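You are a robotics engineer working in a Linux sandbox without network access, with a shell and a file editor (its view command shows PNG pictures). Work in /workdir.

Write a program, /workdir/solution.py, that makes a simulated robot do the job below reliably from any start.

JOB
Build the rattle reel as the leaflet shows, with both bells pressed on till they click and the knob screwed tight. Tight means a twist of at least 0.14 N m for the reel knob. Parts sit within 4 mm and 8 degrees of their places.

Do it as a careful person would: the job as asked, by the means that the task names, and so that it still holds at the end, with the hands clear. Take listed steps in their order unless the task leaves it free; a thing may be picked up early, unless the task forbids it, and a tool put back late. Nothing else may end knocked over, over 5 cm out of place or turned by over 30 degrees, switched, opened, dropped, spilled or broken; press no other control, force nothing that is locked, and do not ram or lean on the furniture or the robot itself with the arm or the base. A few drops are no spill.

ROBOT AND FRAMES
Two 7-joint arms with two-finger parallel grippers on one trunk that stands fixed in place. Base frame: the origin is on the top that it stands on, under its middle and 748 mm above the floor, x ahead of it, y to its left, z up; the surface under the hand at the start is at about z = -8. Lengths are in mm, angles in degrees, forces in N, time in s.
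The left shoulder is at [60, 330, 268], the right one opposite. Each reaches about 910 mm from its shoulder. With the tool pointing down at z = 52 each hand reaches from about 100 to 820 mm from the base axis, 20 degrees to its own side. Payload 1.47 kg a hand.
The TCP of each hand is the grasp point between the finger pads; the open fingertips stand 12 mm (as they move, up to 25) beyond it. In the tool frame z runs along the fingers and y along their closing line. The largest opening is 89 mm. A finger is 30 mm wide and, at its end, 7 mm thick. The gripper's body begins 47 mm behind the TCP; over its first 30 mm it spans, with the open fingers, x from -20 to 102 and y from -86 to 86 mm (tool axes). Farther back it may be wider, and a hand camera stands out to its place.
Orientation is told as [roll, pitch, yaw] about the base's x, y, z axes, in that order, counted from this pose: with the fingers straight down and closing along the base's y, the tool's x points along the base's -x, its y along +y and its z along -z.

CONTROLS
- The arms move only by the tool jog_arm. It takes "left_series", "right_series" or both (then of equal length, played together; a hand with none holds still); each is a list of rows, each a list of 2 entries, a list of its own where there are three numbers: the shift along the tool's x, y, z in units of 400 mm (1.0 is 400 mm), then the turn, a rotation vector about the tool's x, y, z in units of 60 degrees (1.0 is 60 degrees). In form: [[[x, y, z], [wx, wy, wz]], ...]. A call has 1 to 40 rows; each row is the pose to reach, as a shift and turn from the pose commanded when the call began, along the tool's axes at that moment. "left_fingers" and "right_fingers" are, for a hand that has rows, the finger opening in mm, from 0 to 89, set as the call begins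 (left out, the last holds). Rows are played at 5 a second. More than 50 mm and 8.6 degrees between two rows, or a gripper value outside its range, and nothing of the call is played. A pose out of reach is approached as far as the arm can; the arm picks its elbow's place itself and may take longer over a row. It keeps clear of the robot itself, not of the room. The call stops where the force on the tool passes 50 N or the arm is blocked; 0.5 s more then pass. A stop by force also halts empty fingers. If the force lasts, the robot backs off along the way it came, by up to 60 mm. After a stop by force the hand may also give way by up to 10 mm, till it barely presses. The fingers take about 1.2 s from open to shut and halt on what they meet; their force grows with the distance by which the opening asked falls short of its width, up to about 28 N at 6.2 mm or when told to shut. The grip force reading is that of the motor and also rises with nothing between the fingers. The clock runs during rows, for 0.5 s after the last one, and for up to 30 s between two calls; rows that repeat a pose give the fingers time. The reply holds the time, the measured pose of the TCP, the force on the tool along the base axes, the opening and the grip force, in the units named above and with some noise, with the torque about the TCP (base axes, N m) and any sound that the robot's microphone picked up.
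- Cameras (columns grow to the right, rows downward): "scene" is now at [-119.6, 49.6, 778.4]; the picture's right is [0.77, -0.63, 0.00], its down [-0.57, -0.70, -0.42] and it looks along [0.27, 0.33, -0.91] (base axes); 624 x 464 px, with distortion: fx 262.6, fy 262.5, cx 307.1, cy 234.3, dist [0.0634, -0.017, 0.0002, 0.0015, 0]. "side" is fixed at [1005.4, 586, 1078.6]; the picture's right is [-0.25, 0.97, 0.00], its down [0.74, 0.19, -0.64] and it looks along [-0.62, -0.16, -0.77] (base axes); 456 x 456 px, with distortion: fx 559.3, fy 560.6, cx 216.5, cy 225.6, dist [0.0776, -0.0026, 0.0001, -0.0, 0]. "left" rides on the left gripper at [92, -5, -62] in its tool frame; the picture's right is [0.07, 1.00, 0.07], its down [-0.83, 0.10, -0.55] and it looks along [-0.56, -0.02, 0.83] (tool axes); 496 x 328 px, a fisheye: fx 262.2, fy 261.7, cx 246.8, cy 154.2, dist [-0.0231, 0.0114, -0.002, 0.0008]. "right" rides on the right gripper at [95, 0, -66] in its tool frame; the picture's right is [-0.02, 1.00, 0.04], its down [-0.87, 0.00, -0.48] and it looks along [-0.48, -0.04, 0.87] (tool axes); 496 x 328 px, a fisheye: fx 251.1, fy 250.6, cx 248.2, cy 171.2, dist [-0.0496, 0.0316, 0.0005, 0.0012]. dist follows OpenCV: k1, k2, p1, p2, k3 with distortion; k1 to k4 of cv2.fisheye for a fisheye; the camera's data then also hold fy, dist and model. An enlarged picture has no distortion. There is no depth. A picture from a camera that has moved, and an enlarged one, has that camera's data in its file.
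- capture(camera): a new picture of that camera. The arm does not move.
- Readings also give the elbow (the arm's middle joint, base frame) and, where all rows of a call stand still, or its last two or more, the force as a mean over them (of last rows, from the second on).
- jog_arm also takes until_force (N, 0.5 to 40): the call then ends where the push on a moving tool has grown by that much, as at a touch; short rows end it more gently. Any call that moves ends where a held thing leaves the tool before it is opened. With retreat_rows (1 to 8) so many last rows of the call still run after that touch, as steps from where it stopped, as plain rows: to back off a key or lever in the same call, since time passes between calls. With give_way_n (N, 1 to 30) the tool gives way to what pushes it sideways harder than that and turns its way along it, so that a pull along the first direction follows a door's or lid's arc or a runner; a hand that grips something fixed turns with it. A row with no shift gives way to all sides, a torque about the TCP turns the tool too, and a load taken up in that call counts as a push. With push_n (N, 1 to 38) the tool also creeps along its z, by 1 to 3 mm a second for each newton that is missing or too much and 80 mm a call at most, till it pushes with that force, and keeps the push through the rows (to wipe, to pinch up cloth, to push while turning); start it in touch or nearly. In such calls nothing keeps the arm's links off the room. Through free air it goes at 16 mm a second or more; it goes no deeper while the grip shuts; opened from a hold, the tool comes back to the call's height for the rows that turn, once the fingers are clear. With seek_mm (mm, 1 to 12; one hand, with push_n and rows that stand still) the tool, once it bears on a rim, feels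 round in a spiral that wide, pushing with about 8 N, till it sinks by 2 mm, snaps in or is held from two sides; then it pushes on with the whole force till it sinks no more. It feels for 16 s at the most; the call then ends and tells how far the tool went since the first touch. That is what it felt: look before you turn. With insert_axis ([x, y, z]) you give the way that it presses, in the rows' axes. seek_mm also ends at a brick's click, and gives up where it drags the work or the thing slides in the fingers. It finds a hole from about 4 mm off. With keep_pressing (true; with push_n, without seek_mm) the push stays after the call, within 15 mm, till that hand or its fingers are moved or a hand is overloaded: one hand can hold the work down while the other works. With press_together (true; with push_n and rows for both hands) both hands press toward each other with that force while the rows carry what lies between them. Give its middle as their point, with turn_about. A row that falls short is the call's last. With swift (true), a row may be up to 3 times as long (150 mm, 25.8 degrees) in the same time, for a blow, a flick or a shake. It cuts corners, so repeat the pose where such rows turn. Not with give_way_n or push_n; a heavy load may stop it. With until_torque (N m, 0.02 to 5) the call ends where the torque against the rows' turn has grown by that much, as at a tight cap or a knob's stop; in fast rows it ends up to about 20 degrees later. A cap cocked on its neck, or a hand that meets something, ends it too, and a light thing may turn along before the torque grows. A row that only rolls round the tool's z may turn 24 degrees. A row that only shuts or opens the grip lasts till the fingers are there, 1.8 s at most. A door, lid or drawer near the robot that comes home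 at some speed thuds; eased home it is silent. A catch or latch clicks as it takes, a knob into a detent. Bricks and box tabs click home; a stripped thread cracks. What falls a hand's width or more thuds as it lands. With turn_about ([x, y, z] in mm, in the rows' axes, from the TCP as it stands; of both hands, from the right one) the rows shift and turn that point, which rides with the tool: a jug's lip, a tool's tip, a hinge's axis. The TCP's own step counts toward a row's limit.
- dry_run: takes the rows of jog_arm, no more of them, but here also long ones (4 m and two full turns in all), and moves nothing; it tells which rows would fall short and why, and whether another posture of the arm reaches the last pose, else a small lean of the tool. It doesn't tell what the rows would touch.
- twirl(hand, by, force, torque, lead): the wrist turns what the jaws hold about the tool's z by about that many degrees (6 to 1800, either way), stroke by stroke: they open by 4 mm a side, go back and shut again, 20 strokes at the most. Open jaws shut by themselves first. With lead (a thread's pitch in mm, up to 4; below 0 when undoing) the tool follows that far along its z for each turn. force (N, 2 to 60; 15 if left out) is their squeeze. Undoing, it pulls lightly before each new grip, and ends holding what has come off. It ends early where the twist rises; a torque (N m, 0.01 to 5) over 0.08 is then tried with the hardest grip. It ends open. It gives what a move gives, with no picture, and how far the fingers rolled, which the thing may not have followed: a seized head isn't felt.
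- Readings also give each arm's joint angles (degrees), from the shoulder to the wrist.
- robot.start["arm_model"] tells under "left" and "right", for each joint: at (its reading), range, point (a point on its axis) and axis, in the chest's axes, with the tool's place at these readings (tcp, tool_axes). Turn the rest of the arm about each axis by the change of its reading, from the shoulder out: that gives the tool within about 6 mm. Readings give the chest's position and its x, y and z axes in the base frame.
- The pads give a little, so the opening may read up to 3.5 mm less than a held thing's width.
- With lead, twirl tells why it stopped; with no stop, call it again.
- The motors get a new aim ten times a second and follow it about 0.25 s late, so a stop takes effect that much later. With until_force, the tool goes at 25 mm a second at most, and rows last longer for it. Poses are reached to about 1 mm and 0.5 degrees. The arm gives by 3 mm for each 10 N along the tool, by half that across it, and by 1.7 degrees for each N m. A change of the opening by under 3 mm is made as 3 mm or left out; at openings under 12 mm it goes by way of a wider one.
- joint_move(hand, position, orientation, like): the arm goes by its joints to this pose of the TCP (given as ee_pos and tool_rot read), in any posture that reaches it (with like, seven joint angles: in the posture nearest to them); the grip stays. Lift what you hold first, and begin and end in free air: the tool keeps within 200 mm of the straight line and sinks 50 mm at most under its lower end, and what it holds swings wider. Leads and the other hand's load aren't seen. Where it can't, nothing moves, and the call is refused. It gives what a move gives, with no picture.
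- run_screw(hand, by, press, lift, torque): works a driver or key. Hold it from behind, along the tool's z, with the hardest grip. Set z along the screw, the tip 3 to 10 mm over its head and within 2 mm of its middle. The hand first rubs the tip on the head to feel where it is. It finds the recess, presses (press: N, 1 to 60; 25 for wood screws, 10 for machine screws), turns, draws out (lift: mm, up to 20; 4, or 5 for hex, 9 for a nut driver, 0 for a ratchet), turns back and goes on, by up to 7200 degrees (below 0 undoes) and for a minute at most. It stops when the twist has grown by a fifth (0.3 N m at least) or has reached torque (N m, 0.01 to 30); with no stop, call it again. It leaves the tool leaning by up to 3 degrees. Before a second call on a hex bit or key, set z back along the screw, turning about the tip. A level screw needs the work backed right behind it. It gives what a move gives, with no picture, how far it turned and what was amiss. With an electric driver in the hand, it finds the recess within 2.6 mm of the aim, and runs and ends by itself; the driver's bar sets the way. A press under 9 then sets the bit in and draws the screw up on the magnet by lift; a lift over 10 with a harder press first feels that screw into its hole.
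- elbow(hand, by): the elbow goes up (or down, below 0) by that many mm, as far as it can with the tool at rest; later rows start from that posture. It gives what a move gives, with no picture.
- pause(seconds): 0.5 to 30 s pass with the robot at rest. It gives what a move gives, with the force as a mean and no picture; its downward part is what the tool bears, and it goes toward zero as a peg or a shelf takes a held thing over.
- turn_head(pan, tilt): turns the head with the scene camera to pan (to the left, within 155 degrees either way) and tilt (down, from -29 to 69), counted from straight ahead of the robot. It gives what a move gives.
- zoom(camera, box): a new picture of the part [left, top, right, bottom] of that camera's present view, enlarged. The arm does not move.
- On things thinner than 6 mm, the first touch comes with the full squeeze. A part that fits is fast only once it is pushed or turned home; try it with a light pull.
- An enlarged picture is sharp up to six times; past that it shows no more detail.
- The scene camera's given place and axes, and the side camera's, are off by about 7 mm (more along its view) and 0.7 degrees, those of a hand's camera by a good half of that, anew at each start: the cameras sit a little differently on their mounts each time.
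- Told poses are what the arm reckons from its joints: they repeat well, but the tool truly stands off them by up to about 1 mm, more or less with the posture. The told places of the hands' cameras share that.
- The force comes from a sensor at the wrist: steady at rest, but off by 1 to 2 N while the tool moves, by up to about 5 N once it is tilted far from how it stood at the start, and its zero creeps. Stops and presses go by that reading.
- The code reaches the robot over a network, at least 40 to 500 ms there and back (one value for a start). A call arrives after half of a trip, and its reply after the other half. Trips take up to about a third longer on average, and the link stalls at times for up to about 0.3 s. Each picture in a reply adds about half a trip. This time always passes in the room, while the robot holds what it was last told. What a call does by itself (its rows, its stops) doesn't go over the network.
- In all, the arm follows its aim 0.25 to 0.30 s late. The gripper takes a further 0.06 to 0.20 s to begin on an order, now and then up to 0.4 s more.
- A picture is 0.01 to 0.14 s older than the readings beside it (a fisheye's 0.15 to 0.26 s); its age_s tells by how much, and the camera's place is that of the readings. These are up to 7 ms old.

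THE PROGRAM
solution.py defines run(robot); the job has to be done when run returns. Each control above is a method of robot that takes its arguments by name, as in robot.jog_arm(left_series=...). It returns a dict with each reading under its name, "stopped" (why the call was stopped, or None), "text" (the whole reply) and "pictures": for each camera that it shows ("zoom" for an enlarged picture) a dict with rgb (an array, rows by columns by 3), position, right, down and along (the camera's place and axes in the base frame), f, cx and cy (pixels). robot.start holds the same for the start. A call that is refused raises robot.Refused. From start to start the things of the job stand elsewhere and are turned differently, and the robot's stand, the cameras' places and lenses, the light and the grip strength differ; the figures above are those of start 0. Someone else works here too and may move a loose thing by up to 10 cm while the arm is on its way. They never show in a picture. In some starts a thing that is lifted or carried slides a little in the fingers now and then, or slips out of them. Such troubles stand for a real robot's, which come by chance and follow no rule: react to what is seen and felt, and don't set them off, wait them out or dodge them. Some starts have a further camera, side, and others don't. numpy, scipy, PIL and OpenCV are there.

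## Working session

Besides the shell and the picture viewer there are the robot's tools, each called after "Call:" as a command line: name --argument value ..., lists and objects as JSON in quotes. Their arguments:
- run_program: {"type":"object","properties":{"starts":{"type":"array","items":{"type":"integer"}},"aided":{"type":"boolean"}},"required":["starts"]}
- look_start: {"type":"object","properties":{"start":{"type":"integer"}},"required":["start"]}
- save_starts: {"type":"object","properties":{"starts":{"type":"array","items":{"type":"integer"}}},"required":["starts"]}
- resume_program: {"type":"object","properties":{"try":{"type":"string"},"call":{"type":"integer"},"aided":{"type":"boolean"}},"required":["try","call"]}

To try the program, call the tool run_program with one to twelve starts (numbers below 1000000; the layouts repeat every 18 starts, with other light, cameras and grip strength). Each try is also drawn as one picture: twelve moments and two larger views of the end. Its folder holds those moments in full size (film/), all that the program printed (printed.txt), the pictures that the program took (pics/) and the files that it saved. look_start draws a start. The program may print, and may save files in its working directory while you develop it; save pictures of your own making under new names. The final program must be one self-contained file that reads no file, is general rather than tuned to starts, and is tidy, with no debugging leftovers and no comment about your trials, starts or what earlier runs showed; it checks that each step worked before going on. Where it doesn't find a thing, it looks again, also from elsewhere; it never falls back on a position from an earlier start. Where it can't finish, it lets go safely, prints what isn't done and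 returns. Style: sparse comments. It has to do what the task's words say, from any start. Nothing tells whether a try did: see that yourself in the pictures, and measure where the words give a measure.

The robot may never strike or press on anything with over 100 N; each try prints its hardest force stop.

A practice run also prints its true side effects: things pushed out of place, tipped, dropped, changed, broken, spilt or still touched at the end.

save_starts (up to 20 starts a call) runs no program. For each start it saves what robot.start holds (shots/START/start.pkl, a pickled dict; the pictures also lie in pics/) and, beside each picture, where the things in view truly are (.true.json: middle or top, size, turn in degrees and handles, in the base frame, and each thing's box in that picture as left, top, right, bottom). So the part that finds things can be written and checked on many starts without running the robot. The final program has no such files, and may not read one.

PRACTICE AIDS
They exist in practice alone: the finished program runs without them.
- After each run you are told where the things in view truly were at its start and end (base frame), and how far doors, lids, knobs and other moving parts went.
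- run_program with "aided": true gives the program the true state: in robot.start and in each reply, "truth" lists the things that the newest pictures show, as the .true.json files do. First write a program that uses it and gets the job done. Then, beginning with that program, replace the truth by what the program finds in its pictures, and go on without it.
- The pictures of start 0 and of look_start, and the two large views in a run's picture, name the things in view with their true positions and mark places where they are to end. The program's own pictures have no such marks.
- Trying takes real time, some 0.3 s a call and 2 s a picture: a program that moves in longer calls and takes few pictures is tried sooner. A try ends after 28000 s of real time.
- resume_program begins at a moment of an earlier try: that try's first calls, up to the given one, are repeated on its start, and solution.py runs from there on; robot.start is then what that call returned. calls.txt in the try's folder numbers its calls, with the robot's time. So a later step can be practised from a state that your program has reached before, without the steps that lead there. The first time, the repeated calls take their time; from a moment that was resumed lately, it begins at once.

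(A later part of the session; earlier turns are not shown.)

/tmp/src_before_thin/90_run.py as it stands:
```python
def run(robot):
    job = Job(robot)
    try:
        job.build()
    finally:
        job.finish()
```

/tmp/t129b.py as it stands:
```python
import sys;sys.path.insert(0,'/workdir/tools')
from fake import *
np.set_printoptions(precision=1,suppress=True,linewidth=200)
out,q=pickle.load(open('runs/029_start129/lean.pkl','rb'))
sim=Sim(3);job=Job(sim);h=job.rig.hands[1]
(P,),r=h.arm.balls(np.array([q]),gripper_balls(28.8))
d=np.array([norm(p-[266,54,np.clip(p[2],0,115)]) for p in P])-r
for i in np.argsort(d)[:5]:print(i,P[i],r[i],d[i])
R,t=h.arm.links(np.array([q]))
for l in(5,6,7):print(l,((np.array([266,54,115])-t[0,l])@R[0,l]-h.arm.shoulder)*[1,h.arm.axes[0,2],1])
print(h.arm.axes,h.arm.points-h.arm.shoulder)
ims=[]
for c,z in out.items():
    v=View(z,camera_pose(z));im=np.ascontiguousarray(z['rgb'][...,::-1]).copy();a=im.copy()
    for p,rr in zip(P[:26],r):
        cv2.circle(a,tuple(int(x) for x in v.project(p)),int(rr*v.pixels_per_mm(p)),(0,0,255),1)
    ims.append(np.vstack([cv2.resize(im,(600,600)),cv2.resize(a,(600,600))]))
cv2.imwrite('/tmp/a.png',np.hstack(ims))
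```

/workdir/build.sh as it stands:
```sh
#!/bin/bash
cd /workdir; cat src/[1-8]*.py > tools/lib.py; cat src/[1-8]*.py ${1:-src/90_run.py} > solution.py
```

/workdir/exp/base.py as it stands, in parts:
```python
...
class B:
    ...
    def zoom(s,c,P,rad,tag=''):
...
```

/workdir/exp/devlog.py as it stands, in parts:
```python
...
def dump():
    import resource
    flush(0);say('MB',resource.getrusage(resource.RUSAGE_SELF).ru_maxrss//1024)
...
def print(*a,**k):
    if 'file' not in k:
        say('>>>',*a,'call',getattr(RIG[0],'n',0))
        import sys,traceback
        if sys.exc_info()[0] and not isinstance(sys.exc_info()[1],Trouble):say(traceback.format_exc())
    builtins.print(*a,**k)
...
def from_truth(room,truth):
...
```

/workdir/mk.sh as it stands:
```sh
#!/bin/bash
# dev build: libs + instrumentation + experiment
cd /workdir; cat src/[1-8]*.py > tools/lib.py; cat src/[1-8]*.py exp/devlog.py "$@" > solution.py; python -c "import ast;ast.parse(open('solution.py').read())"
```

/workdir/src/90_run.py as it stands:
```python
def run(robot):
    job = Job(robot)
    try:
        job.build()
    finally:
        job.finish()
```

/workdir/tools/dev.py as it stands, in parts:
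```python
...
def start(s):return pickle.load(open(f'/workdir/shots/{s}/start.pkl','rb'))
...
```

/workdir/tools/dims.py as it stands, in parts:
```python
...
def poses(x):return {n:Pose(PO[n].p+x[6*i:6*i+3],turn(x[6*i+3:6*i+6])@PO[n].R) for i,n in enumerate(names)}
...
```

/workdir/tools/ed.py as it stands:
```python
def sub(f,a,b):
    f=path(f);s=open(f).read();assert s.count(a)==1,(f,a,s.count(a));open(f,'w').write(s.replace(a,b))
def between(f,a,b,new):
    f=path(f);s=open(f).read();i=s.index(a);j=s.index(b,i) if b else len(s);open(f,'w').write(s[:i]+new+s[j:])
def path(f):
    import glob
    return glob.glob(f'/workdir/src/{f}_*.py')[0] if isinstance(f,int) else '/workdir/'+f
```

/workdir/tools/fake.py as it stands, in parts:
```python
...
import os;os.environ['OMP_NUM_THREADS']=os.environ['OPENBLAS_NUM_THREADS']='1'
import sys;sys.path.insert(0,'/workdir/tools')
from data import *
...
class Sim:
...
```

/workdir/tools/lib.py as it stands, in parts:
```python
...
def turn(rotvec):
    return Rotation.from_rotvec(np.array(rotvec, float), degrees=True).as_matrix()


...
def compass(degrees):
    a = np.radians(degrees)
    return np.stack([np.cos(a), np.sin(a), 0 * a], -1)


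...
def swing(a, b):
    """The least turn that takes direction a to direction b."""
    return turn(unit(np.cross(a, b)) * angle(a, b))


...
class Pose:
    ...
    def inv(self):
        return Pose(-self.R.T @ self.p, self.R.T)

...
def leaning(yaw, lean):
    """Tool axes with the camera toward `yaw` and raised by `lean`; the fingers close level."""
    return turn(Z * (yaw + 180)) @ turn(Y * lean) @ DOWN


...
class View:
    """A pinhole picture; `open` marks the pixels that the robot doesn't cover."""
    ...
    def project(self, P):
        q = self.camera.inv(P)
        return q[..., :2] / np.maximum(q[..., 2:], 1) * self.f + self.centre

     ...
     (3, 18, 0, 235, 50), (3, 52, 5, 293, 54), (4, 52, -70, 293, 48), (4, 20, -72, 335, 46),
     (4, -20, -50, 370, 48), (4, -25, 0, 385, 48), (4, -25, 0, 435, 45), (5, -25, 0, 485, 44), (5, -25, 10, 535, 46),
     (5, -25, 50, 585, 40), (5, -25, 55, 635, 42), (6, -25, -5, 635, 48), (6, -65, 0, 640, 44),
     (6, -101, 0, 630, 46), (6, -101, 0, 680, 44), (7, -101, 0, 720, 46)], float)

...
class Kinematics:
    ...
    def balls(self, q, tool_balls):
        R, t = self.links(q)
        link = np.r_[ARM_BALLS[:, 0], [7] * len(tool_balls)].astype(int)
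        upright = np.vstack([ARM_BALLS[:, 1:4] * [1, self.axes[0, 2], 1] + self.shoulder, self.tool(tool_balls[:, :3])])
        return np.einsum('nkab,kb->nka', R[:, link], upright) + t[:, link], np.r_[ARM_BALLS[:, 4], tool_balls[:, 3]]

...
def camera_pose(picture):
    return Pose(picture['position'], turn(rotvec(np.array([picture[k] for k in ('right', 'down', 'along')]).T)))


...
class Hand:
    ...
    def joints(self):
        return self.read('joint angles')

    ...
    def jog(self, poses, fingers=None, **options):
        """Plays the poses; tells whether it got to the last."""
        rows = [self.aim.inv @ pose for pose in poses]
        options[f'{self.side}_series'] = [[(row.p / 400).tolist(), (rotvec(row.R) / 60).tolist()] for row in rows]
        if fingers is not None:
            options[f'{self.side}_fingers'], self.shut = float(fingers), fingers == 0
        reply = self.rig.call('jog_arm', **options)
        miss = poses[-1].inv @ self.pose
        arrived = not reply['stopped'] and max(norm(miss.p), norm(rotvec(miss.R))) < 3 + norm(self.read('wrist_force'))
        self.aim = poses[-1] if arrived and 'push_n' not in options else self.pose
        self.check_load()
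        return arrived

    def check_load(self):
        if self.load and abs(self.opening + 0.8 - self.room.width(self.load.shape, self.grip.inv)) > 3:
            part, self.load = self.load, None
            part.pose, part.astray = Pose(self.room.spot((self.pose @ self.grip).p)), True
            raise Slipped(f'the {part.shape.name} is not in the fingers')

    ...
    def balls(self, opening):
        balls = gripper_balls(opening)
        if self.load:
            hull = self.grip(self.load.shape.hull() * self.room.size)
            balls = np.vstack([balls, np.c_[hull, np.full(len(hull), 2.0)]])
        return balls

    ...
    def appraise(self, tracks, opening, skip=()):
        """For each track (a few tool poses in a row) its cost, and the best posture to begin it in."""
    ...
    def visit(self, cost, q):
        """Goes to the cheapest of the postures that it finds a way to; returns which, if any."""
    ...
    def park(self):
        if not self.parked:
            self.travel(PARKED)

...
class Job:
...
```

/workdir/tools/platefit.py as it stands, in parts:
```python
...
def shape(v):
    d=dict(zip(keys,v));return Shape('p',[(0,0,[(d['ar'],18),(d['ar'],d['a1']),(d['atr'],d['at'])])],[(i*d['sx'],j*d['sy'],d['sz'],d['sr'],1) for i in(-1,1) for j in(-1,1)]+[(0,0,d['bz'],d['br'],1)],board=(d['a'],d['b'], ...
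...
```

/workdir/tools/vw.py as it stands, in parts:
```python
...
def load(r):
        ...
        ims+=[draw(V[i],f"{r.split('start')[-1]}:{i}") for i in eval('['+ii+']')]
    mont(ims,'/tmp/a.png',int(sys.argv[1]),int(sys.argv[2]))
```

Call:
run_program --starts '[129]' --aided true

```text
start 129: the program ran to its end; ended at 65 s after 47 calls; force stops 0; side effects: none; picture: runs/030_start129/film.png
truly, at the start (base frame, mm): reel wall plate middle [267.0, 55.0, 54.0], turned -24.0 degrees; axle spacer middle [88.0, -51.0, 0.0], turned -63.0 degrees; pegged disc middle [282.0, 227.0, 8.0], turned -73.0 degrees; reel rung middle [107.0, -230.0, 23.0], turned 66.0 degrees; reel rung middle [440.0, -214.0, 23.0], turned 9.0 degrees; reel rung middle [350.0, -91.0, 23.0], turned -138.0 degrees; reel rung middle [224.0, -95.0, 23.0], turned -54.0 degrees; cover disc middle [440.0, 393.0, 6.0], turned -68.0 degrees; sleigh bell middle [457.0, 85.0, 3.0], turned -16.0 degrees; sleigh bell middle [157.0, 285.0, 3.0], turned -38.0 degrees; reel knob middle [62.0, -150.0, 3.0], turned -23.0 degrees; reel leaflet middle [594.0, 63.0, 121.0], turned -91.0 degrees; decoy back middle [377.0, -348.0, 14.0], turned -109.0 degrees; decoy wing middle [258.0, -358.0, 6.0], turned -126.0 degrees; decoy wing middle [197.0, -329.0, 6.0], turned -122.0 degrees
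truly, at the end (base frame, mm): reel wall plate middle [267.0, 55.0, 54.0], turned -24.0 degrees; axle spacer middle [88.0, -51.0, 0.0], turned -63.0 degrees; pegged disc middle [282.0, 227.0, 8.0], turned -73.0 degrees; reel rung middle [107.0, -230.0, 23.0], turned 66.0 degrees; reel rung middle [440.0, -214.0, 23.0], turned 9.0 degrees; reel rung middle [350.0, -91.0, 23.0], turned -138.0 degrees; reel rung middle [224.0, -95.0, 23.0], turned -54.0 degrees; cover disc middle [440.0, 393.0, 6.0], turned -68.0 degrees; sleigh bell middle [457.0, 85.0, 3.0], turned -16.0 degrees; sleigh bell middle [157.0, 285.0, 3.0], turned -38.0 degrees; reel knob middle [62.0, -150.0, 3.0], turned -23.0 degrees
the box must be [left, top, right, bottom]
the box must be [left, top, right, bottom]
the box must be [left, top, right, bottom]
the box must be [left, top, right, bottom]
the box must be [left, top, right, bottom]
the box must be [left, top, right, bottom]
```

```bash
cd /workdir && cat > tools/arms.py <<'E'
import sys;sys.path.insert(0,'/workdir/tools')
from fake import *
out=pickle.load(open('/workdir/runs/030_start129/arms.pkl','rb'))
sim=Sim(3);job=Job(sim)
if len(sys.argv)<2:
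    for i,(c,z,q) in enumerate(out):print(i,c,z['rgb'].shape,np.round(q).tolist())
    sys.exit()
ims=[];S=int(sys.argv[2]) if len(sys.argv)>2 else 480
for i in eval(sys.argv[1]):
    c,z,qs=out[i];v=View(z,camera_pose(z));im=np.ascontiguousarray(z['rgb'][...,::-1]).copy();k=S/max(im.shape[:2]);im=cv2.resize(im,None,fx=k,fy=k,interpolation=cv2.INTER_AREA)
    for h,q in zip(job.rig.hands,qs):
        (P,),r=h.arm.balls(np.array([q]),np.zeros((0,4)))
        for p,rr in zip(P,r):
            rim=compass(np.arange(0,360,10))@swing(Z,p-v.camera.p).T
            if v.camera.inv(p)[2]>80:cv2.polylines(im,[np.int32(v.project(p+rr*rim)*k)],True,(0,0,255),1)
    a=np.zeros((S,S,3),np.uint8);a[:im.shape[0],:im.shape[1]]=im[:S,:S];cv2.putText(a,str(i),(5,20),0,.7,(0,255,0),2);ims.append(a)
while len(ims)%3:ims.append(ims[0]*0)
cv2.imwrite('/tmp/a.png',np.vstack([np.hstack(ims[i:i+3]) for i in range(0,len(ims),3)]))
E
python tools/arms.py
```

```text
0 scene (458, 624, 3) [[9.0, -10.0, 1.0, 80.0, -0.0, 60.0, 0.0], [-138.0, 11.0, 51.0, 55.0, -7.0, 130.0, -140.0]]
1 side (456, 456, 3) [[9.0, -10.0, 1.0, 80.0, -0.0, 60.0, 0.0], [-138.0, 11.0, 51.0, 55.0, -7.0, 130.0, -140.0]]
2 scene (458, 624, 3) [[15.0, -10.0, -4.0, 80.0, 88.0, 59.0, 0.0], [-138.0, 11.0, 51.0, 55.0, -7.0, 130.0, -140.0]]
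3 side (456, 456, 3) [[15.0, -10.0, -4.0, 80.0, 88.0, 59.0, 0.0], [-138.0, 11.0, 51.0, 55.0, -7.0, 130.0, -140.0]]
4 scene (458, 624, 3) [[8.0, -10.0, 2.0, 80.0, -90.0, 60.0, 90.0], [-138.0, 11.0, 51.0, 55.0, -7.0, 130.0, -140.0]]
5 side (456, 456, 3) [[8.0, -10.0, 2.0, 80.0, -90.0, 60.0, 90.0], [-138.0, 11.0, 51.0, 55.0, -7.0, 130.0, -140.0]]
6 scene (458, 624, 3) [[-3.0, -0.0, 53.0, 90.0, 0.0, 30.0, -0.0], [-138.0, 11.0, 51.0, 55.0, -7.0, 130.0, -140.0]]
7 side (456, 456, 3) [[-3.0, -0.0, 53.0, 90.0, 0.0, 30.0, -0.0], [-138.0, 11.0, 51.0, 55.0, -7.0, 130.0, -140.0]]
8 scene (458, 624, 3) [[-37.0, -0.0, 7.0, 90.0, 0.0, 100.0, 0.0], [-138.0, 11.0, 51.0, 55.0, -7.0, 130.0, -140.0]]
9 side (456, 456, 3) [[-37.0, -0.0, 7.0, 90.0, 0.0, 100.0, 0.0], [-138.0, 11.0, 51.0, 55.0, -7.0, 130.0, -140.0]]
10 scene (458, 624, 3) [[-57.0, -10.0, -2.0, 80.0, -1.0, 60.0, 0.0], [-138.0, 11.0, 51.0, 55.0, -7.0, 130.0, -140.0]]
11 side (456, 456, 3) [[-57.0, -10.0, -2.0, 80.0, -1.0, 60.0, 0.0], [-138.0, 11.0, 51.0, 55.0, -7.0, 130.0, -140.0]]
12 scene (458, 624, 3) [[-137.0, 11.0, 50.0, 56.0, -6.0, 130.0, -1.0], [9.0, -10.0, 1.0, 80.0, 0.0, 60.0, 0.0]]
13 scene (458, 624, 3) [[-137.0, 11.0, 50.0, 56.0, -6.0, 129.0, -1.0], [16.0, -10.0, -4.0, 80.0, 89.0, 59.0, 0.0]]
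14 scene (458, 624, 3) [[-137.0, 11.0, 50.0, 56.0, -6.0, 129.0, -1.0], [5.0, -10.0, 4.0, 80.0, -89.0, 60.0, 90.0]]
15 scene (458, 624, 3) [[-137.0, 11.0, 50.0, 56.0, -6.0, 129.0, -1.0], [-15.0, 0.0, 65.0, 90.0, -0.0, 30.0, 0.0]]
16 scene (458, 624, 3) [[-137.0, 11.0, 50.0, 56.0, -6.0, 129.0, -1.0], [-47.0, 0.0, 17.0, 90.0, 0.0, 100.0, -0.0]]
17 scene (458, 624, 3) [[-137.0, 11.0, 50.0, 56.0, -6.0, 129.0, -1.0], [-58.0, -10.0, -2.0, 79.0, 0.0, 61.0, 0.0]]
```

```bash
cd /workdir && python tools/arms.py '[0,1,2,3,5,7,11,12,15]' 520
```

```text
(no output)
```

View /tmp/a.png

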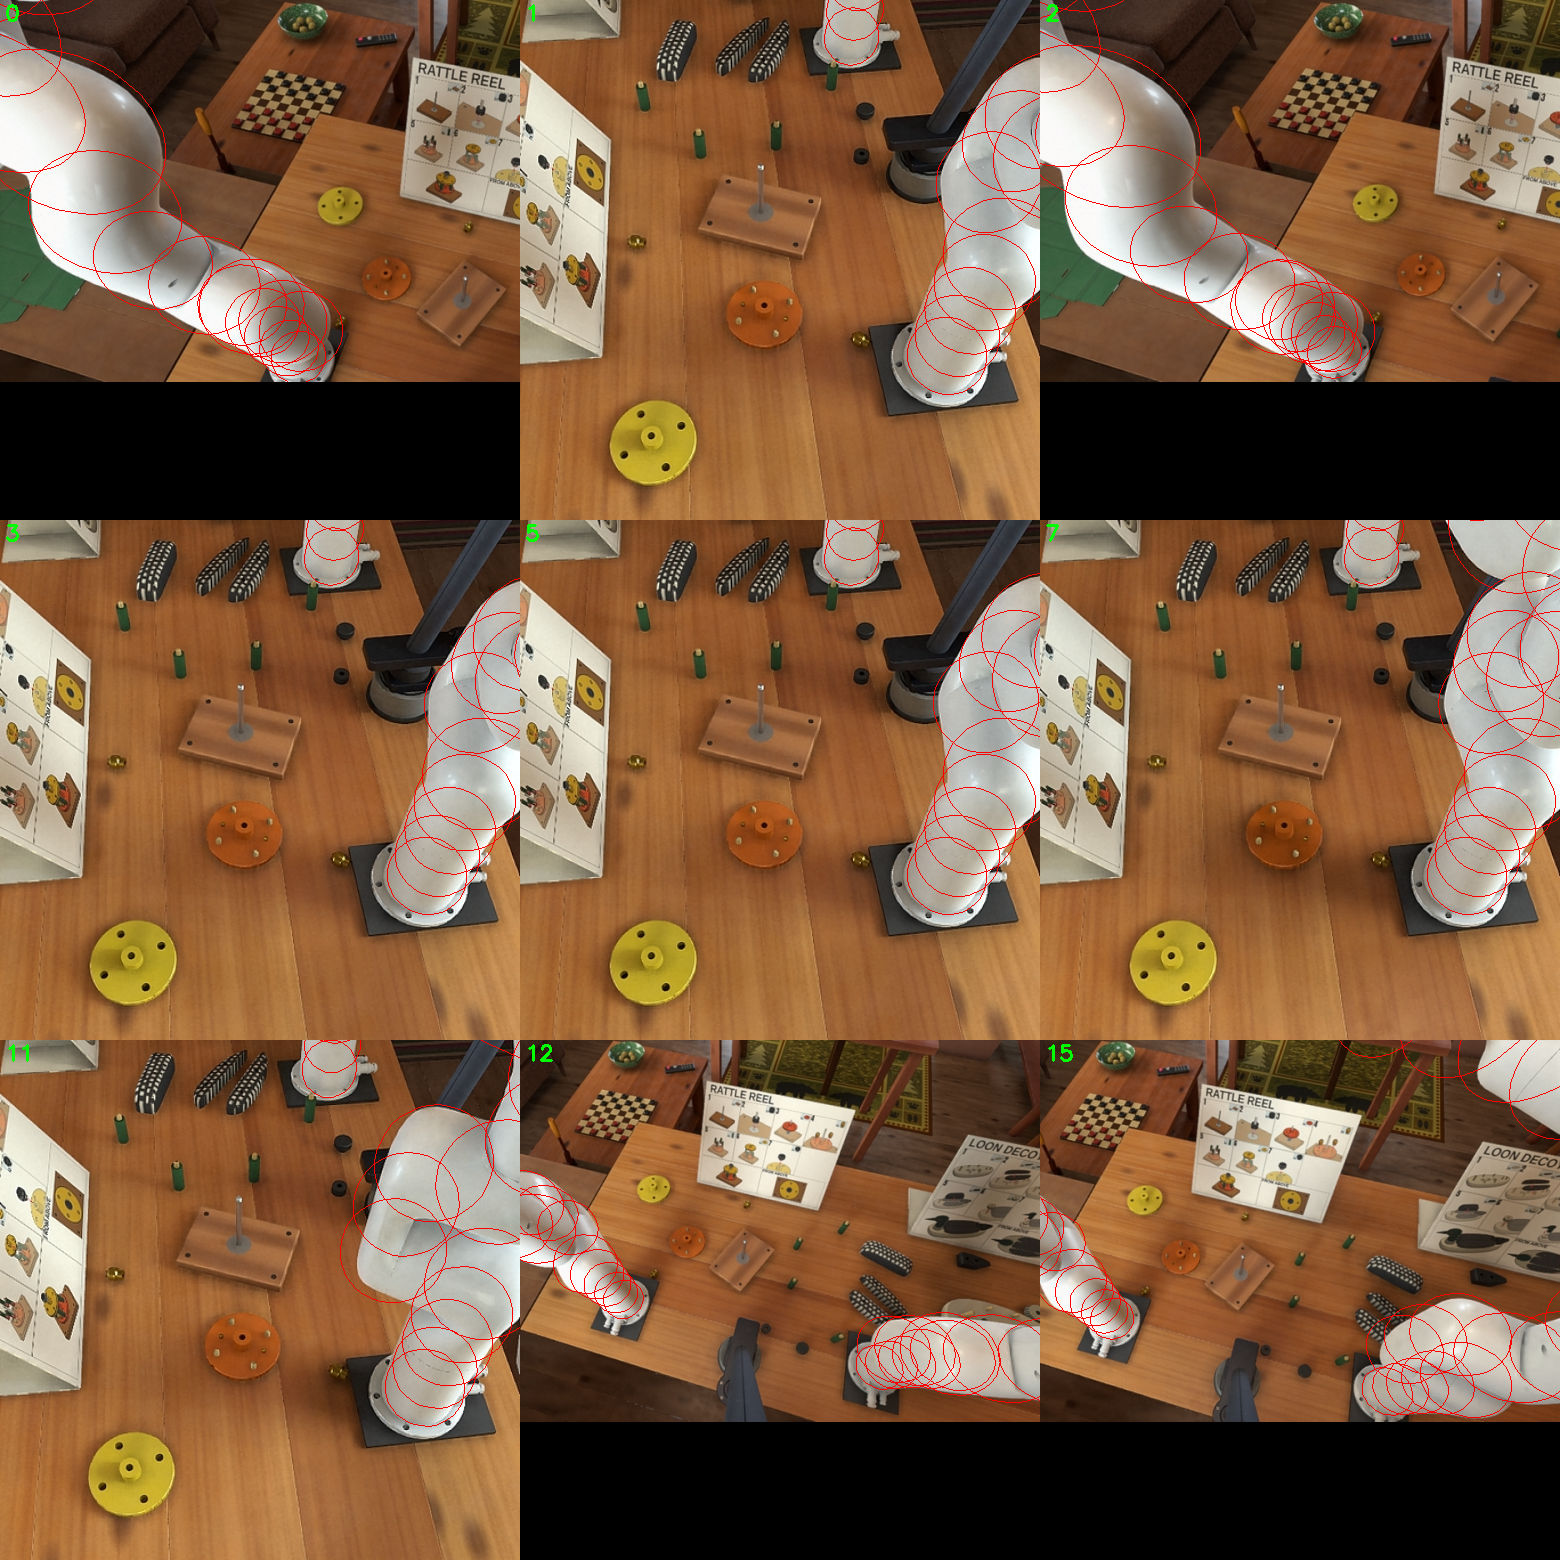

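```bash
cd /workdir && cat > exp/arms.py <<'E'
def run(robot):
    job=Job(robot);rig=job.rig;from_truth(job.room,robot.start['truth'])
    out=[]
    for h in rig.hands:h.park()
    for h,base in zip(rig.hands,(-50,55)):
        for pos,yaw,lean in (((380,-80,80),0,0),((380,-80,100),90,50),((380,-80,100),-90,50),((430,-160,120),0,-60),((430,-160,120),180,-60)):
            pos=np.array(pos,float)*[1,1 if h.side=='left' else -1,1]+[0,0 if h.side=='left' else 100,0]
            c,q=h.appraise([[Pose(pos,leaning(base+yaw,lean)@turn(Z*r))] for r in(0,90,180,270)],h.opening)
            if h.visit(c,q) is None:print(h.side,pos,yaw,lean,'no');continue
            (P,),r=h.arm.balls(h.joints[None],np.zeros((0,4)))
            for cam in('scene','side'):
                p=robot.start['pictures'][cam];H,W=p['rgb'].shape[:2]
                ray=camera_pose(p).inv(P[11:]);c=np.array([p['cx'],p['cy']])+p['f']*ray[:,:2]/ray[:,2:].clip(50);m=p['f']*100/ray[:,2:].clip(50)
                box=np.r_[(c-m).min(0),(c+m).max(0)].clip(0,[W,H,W,H])
                try:z=robot.zoom(camera=cam,box=[int(a) for a in box])['pictures']['zoom']
                except Exception as e:print(e);continue
                out.append((cam,z,[a.joints for a in rig.hands]))
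    pickle.dump(out,open('arms.pkl','wb'))
E
./mk.sh exp/arms.py; sed -i 's/030_start129/031_start129/' tools/arms.py
```

```text
(no output)
```

Call:
run_program --starts '[129]' --aided true

```text
start 129: the program ran to its end; ended at 70 s after 39 calls; force stops 0; side effects: none; picture: runs/031_start129/film.png
truly, at the start (base frame, mm): reel wall plate middle [267.0, 55.0, 54.0], turned -24.0 degrees; axle spacer middle [88.0, -51.0, 0.0], turned -63.0 degrees; pegged disc middle [282.0, 227.0, 8.0], turned -73.0 degrees; reel rung middle [107.0, -230.0, 23.0], turned 66.0 degrees; reel rung middle [440.0, -214.0, 23.0], turned 9.0 degrees; reel rung middle [350.0, -91.0, 23.0], turned -138.0 degrees; reel rung middle [224.0, -95.0, 23.0], turned -54.0 degrees; cover disc middle [440.0, 393.0, 6.0], turned -68.0 degrees; sleigh bell middle [457.0, 85.0, 3.0], turned -16.0 degrees; sleigh bell middle [157.0, 285.0, 3.0], turned -38.0 degrees; reel knob middle [62.0, -150.0, 3.0], turned -23.0 degrees; reel leaflet middle [594.0, 63.0, 121.0], turned -91.0 degrees; decoy back middle [377.0, -348.0, 14.0], turned -109.0 degrees; decoy wing middle [258.0, -358.0, 6.0], turned -126.0 degrees; decoy wing middle [197.0, -329.0, 6.0], turned -122.0 degrees
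truly, at the end (base frame, mm): reel wall plate middle [267.0, 55.0, 54.0], turned -24.0 degrees; axle spacer middle [88.0, -51.0, 0.0], turned -63.0 degrees; pegged disc middle [282.0, 227.0, 8.0], turned -73.0 degrees; reel rung middle [107.0, -230.0, 23.0], turned 66.0 degrees; reel rung middle [440.0, -214.0, 23.0], turned 9.0 degrees; reel rung middle [350.0, -91.0, 23.0], turned -138.0 degrees; reel rung middle [224.0, -95.0, 23.0], turned -54.0 degrees; cover disc middle [440.0, 393.0, 6.0], turned -68.0 degrees; sleigh bell middle [457.0, 85.0, 3.0], turned -16.0 degrees; sleigh bell middle [157.0, 285.0, 3.0], turned -38.0 degrees; reel knob middle [62.0, -150.0, 3.0], turned -23.0 degrees; reel leaflet middle [594.0, 63.0, 121.0], turned -91.0 degrees
left [ 430. -160.  120.] 0 -60 no
right [430. 260. 120.] 0 -60 no
```

```bash
cd /workdir && ls runs | tail -2; python tools/arms.py | cut -c1-150
```

```text
030_start129
031_start129
0 scene (458, 624, 3) [[52.0, 21.0, 0.0, 116.0, 0.0, 43.0, 2.0], [-137.0, 11.0, 50.0, 55.0, -7.0, 130.0, -140.0]]
1 side (456, 456, 3) [[52.0, 21.0, 0.0, 116.0, 0.0, 43.0, 2.0], [-137.0, 11.0, 50.0, 55.0, -7.0, 130.0, -140.0]]
2 scene (458, 624, 3) [[69.0, 32.0, 2.0, 103.0, -49.0, 75.0, 137.0], [-137.0, 11.0, 50.0, 55.0, -7.0, 130.0, -140.0]]
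3 side (456, 456, 3) [[69.0, 32.0, 2.0, 103.0, -49.0, 75.0, 137.0], [-137.0, 11.0, 50.0, 55.0, -7.0, 130.0, -140.0]]
4 scene (458, 624, 3) [[32.0, 31.0, 2.0, 106.0, 50.0, 71.0, -136.0], [-137.0, 11.0, 50.0, 55.0, -7.0, 130.0, -140.0]]
5 side (456, 456, 3) [[32.0, 31.0, 2.0, 106.0, 50.0, 71.0, -136.0], [-137.0, 11.0, 50.0, 55.0, -7.0, 130.0, -140.0]]
6 scene (458, 624, 3) [[63.0, 32.0, -9.0, 133.0, 2.0, -45.0, 95.0], [-137.0, 11.0, 50.0, 55.0, -7.0, 130.0, -140.0]]
7 side (456, 456, 3) [[63.0, 32.0, -9.0, 133.0, 2.0, -45.0, 95.0], [-137.0, 11.0, 50.0, 55.0, -7.0, 130.0, -140.0]]
8 scene (458, 624, 3) [[-135.0, 11.0, 48.0, 55.0, -6.0, 130.0, 93.0], [57.0, 35.0, 1.0, 94.0, -1.0, 52.0, 4.0]]
9 side (456, 456, 3) [[-135.0, 11.0, 48.0, 55.0, -6.0, 130.0, 93.0], [57.0, 35.0, 1.0, 94.0, -1.0, 52.0, 4.0]]
10 scene (458, 624, 3) [[-135.0, 11.0, 48.0, 55.0, -6.0, 130.0, 93.0], [38.0, 44.0, 4.0, 85.0, 48.0, 74.0, -126.0]]
11 side (456, 456, 3) [[-135.0, 11.0, 48.0, 55.0, -6.0, 130.0, 93.0], [38.0, 44.0, 4.0, 85.0, 48.0, 74.0, -126.0]]
12 scene (458, 624, 3) [[-135.0, 11.0, 48.0, 55.0, -6.0, 130.0, 93.0], [76.0, 47.0, -2.0, 79.0, -46.0, 80.0, 38.0]]
13 side (456, 456, 3) [[-135.0, 11.0, 48.0, 55.0, -6.0, 130.0, 93.0], [76.0, 47.0, -2.0, 79.0, -46.0, 80.0, 38.0]]
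14 scene (458, 624, 3) [[-135.0, 11.0, 48.0, 55.0, -6.0, 130.0, 93.0], [30.0, 39.0, 29.0, 100.0, -152.0, 18.0, -43.0]]
15 side (456, 456, 3) [[-135.0, 11.0, 48.0, 55.0, -6.0, 130.0, 93.0], [30.0, 39.0, 29.0, 100.0, -152.0, 18.0, -43.0]]
```

```bash
cd /workdir && python tools/arms.py '[0,1,2,4,5,6,8,9,10,11,12,13]' 440
```

```text
(no output)
```

View /tmp/a.png

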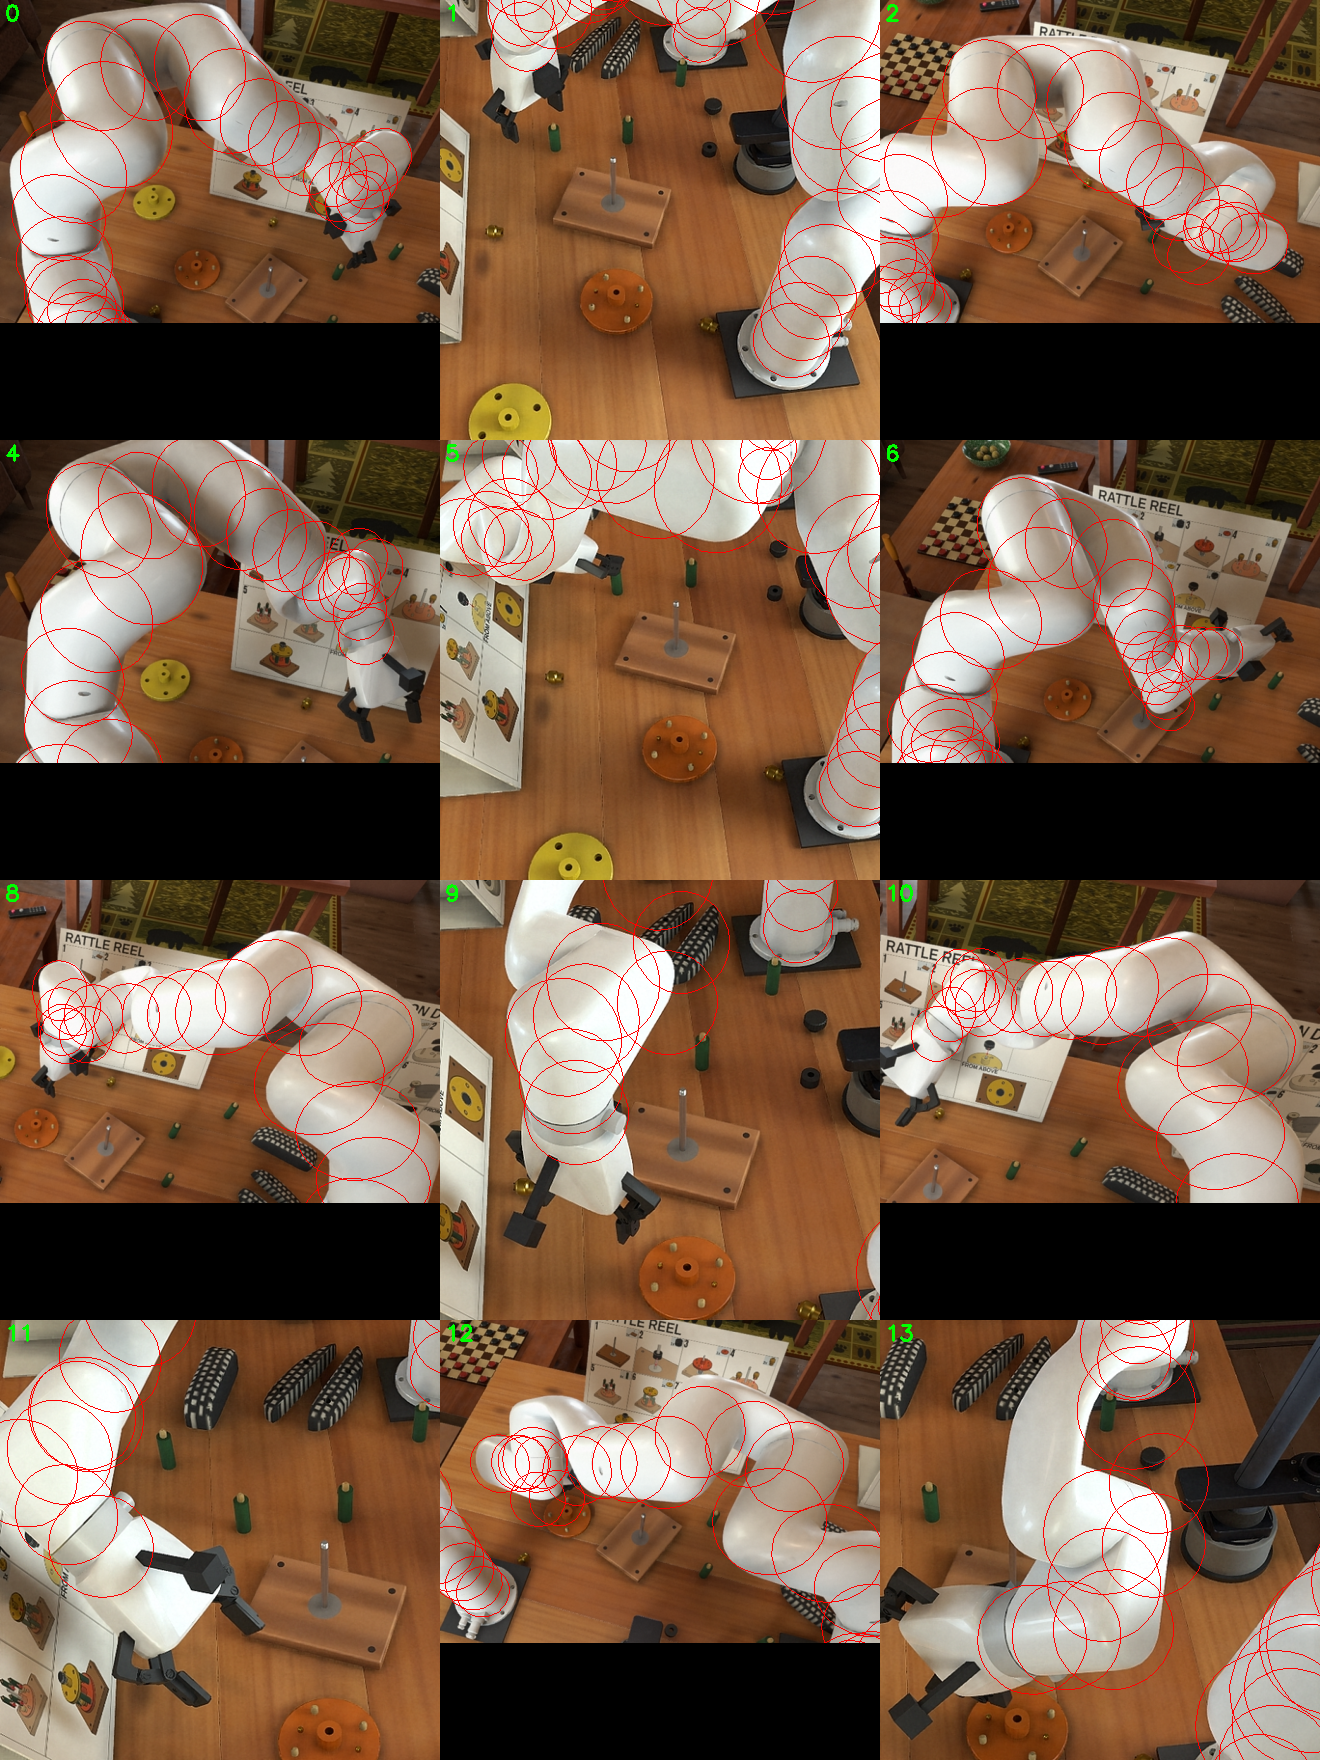

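```bash
cd /workdir && python - <<'E'
import sys;sys.path.insert(0,'tools')
from ed import *
sub(50,"""(5, -25, 0, 485, 44), (5, -25, 10, 535, 46),
     (5, -25, 50, 585, 40), (5, -25, 55, 635, 42), (6, -25, -5, 635, 48), (6, -65, 0, 640, 44),
     (6, -101, 0, 630, 46),""","""(5, -25, -8, 480, 44), (5, -25, -40, 530, 42),
     (5, -25, -50, 582, 42), (5, -25, -42, 635, 48), (6, -25, 0, 635, 45), (6, -25, 42, 635, 42), (6, -65, 5, 640, 44),
     (6, -101, 0, 630, 46),""")
E
./build.sh; python tools/arms.py '[2,4,8,9,12,13,14,15,7]' 480
```

```text
(no output)
```

View /tmp/a.png

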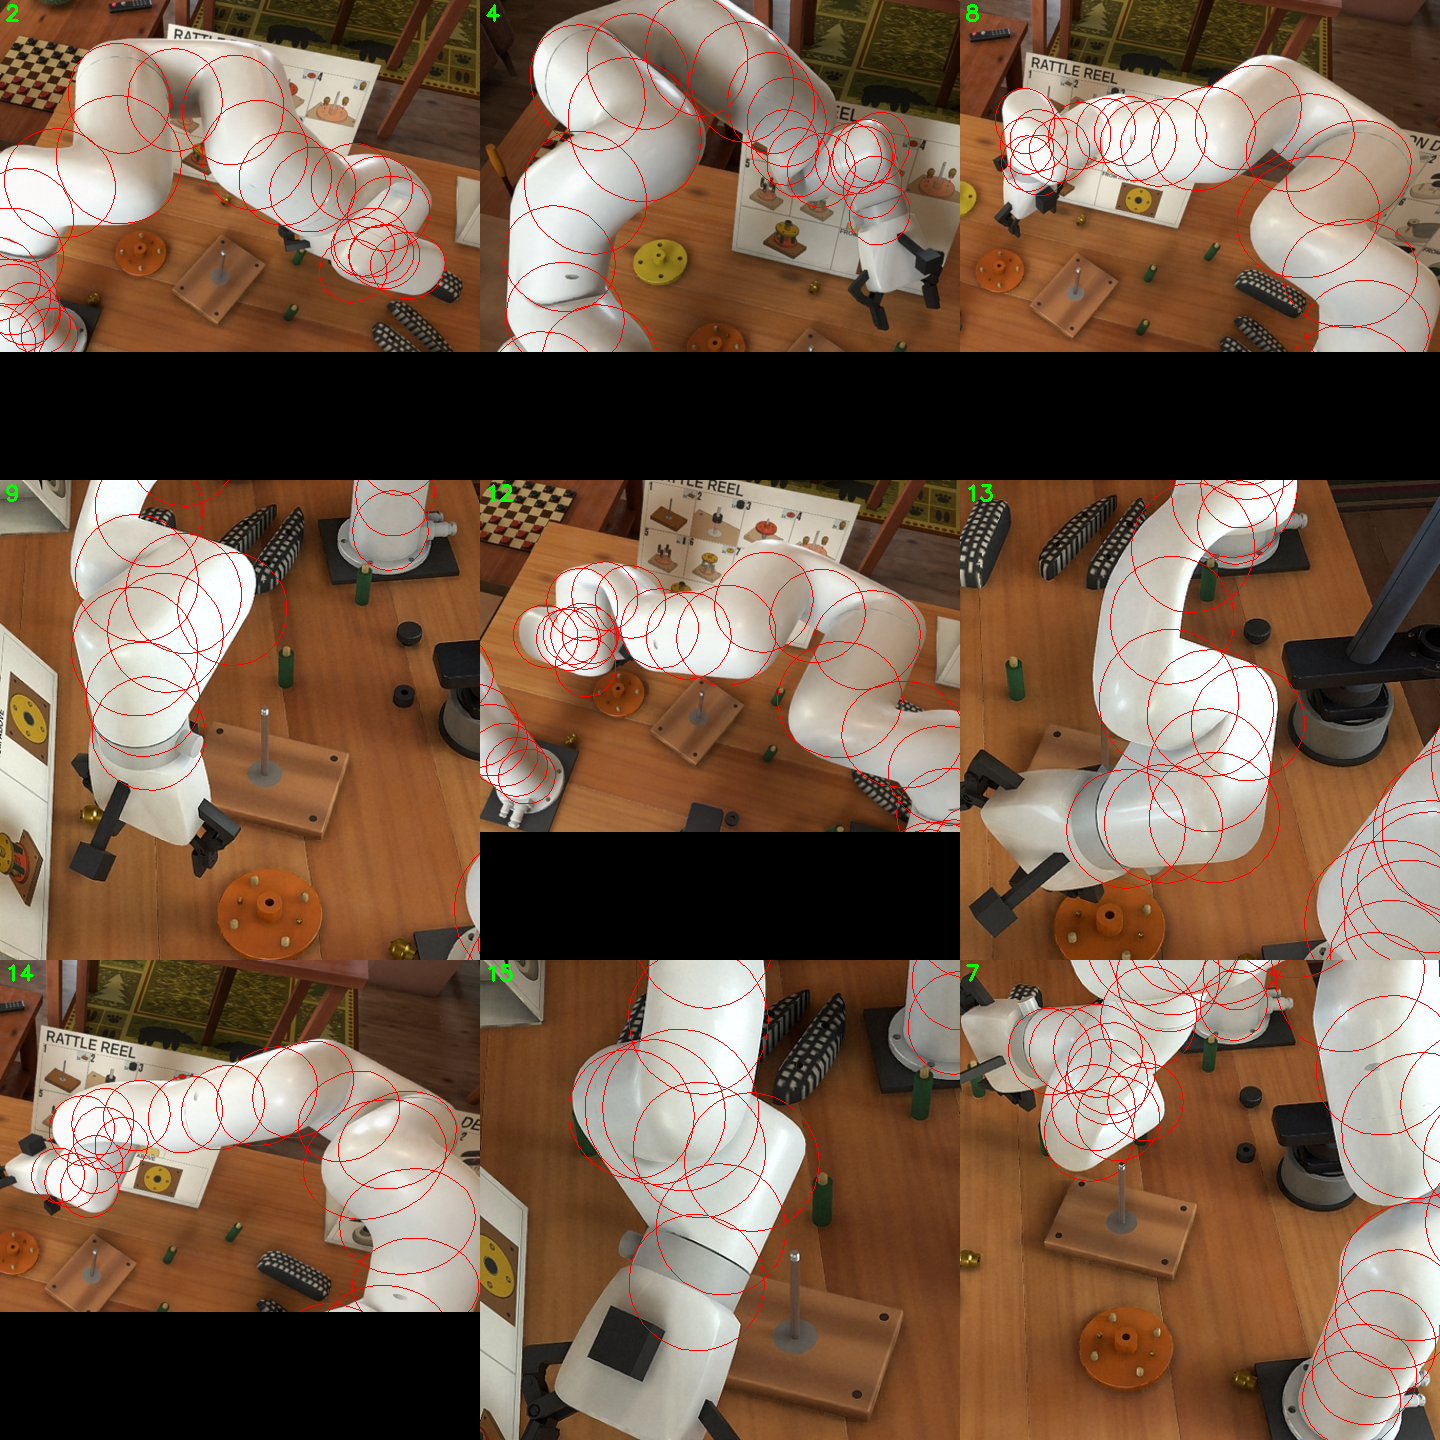

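```bash
cd /workdir && python - <<'E'
import sys;sys.path.insert(0,'tools')
from ed import *
sub(50,"(6, -25, 42, 635, 42)","(6, -20, 35, 630, 42)")
sub(50,"(6, -101, 0, 630, 46), (6, -101, 0, 680, 44)","(6, -101, 0, 624, 46), (6, -101, 0, 675, 44)")
sub(60,"""        self.aim = poses[-1] if arrived and 'push_n' not in options else self.pose
        self.check_load()
        return arrived
""","""        self.aim = poses[-1] if arrived and 'push_n' not in options else self.pose
        brushed = 'leant on' in reply['text']
        self.shunned += [self.joints] * 3 * brushed
        self.check_load()
        return arrived and not brushed
""")
E
./build.sh; grep -n "lose\|adjust\|calib\|Setback" runs/028_start126/out.txt | head -20 | cut -c1-220; cat tools/scen.py; python /tmp/t129b.py | head -2
```

```text
2:[67] adjust [258.79 419.31  -7.87] 0.9709
4:[88] adjust [258.79 419.31  -7.87] 0.9709
5:[88] calib left [ 0.28 -0.14  2.11] [ 0.35  0.02 -0.27] size 0.9709 table -7.87 [258.8 419.3  -7.9] yaw 2.2 tilt 0.0 scene err [13.99 10.54 -2.87]  ERR[-0.2  0.3 -0.6] y0 t0
11:[120] lose v 19 ['', 'co0.66 pe0.76 sp0.72 kn0.77 ru0.67 be0.62', 'sp0.81', 'sp0.80', 'sp0.80', 'wa0.12']  ERR[ -9.2 -50.7  -0.6] y-1 t0
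12:[120] >>> Setback: the plate is not where it was call 50
37:[327] lose v 42 ['', '', 'co0.29 ru0.76 kn0.38 be0.78', 'wa0.74', 'wa0.77', 'wa0.69']  ERR[-0.6 -0.2 -0.3] y-0 t0
38:[327] >>> Setback: the plate is not where it was call 139
58:[508] lose v 56 ['wa0.76 re0.60 be0.61', 'wa0.75 re0.60', 'wa0.72 re0.57 be0.58', 'wa0.75', 'wa0.76', 'wa0.68']  ERR[ 0.2 -0.1 -0.7] y-0 t0
59:[508] >>> Setback: the plate is not where it was call 219
60:[552] lose v 60 ['wa0.76', 'wa0.68', 'wa0.68', 'wa0.74', 'wa0.76', 'wa0.68']  ERR[-0.9 -0.3 -0.6] y-0 t0
61:[552] >>> Setback: the plate is not where it was call 235
62:[601] lose v 64 ['wa0.76', 'wa0.68', 'wa0.70', 'wa0.75', 'wa0.76', 'wa0.67']  ERR[-0.7 -0.1 -0.6] y-0 t0
63:[601] >>> Setback: the plate is not where it was call 251
64:[652] lose v 68 ['wa0.76', 'wa0.67', 'wa0.70', 'wa0.75', 'wa0.77', 'wa0.68']  ERR[-0.6 -0.6 -0.6] y-0 t0
65:[652] >>> Setback: the plate is not where it was call 267
66:[704] lose v 72 ['wa0.77', 'wa0.68', 'wa0.71', 'wa0.75', 'wa0.76', 'wa0.68']  ERR[-1.1 -0.  -0.6] y-0 t0
67:[704] >>> Setback: the plate is not where it was call 283
68:[752] lose v 76 ['wa0.76', 'wa0.68', 'wa0.70', 'wa0.74', 'wa0.76', 'wa0.68']  ERR[-0.7 -0.1 -0.6] y-0 t0
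69:[752] >>> Setback: the plate is not where it was call 299
70:[798] lose v 80 ['wa0.76', 'wa0.68', 'wa0.70', 'wa0.75', 'wa0.76', 'wa0.68']  ERR[-0.8  0.1 -0.6] y-0 t0
import sys;sys.path.insert(0,'/workdir/tools')
from stuck import *
def scen(n,shape,xy,tilt,yaw=0):
    """all before `shape` fitted, one part of it lying at xy"""
    sim=Sim(n);job=Job(sim);sim.rig=job.rig;sg=job.sight;room=job.room;T=true_room(n)
    for h in job.rig.hands:h.park();h.calibrated=True
    room.leaflets=T.leaflets;room.size=T.size;room.table=T.table;sg.cells[:]=0;room.parts[:]=T.parts
    for t in truth(n):
        if t['name'].startswith('decoy'):sg.cells[norm(sg.places-t['centre'][:2])<45]=1
    sg.index_clutter();sg.stands+=[p.pose.p for p in T.parts];sg.plate.fitted=True

    for s in SEAT:
        if s is shape:break
        for p in sg.loose(s):p.pose=job.planner.seats(s)[0];p.fitted=p.fast=True
    p=sg.loose(shape)[0];spot=room.spot(np.array(xy,float));p.pose=shape.rests(tilt,spot,room.size)[0].turned(turn(Z*yaw),spot)
    return job,p
20 [289.6  74.3 147.6] 48.0 -2.9755848935566007
19 [298.9  30.2 176.6] 42.0 31.76746551363894
```

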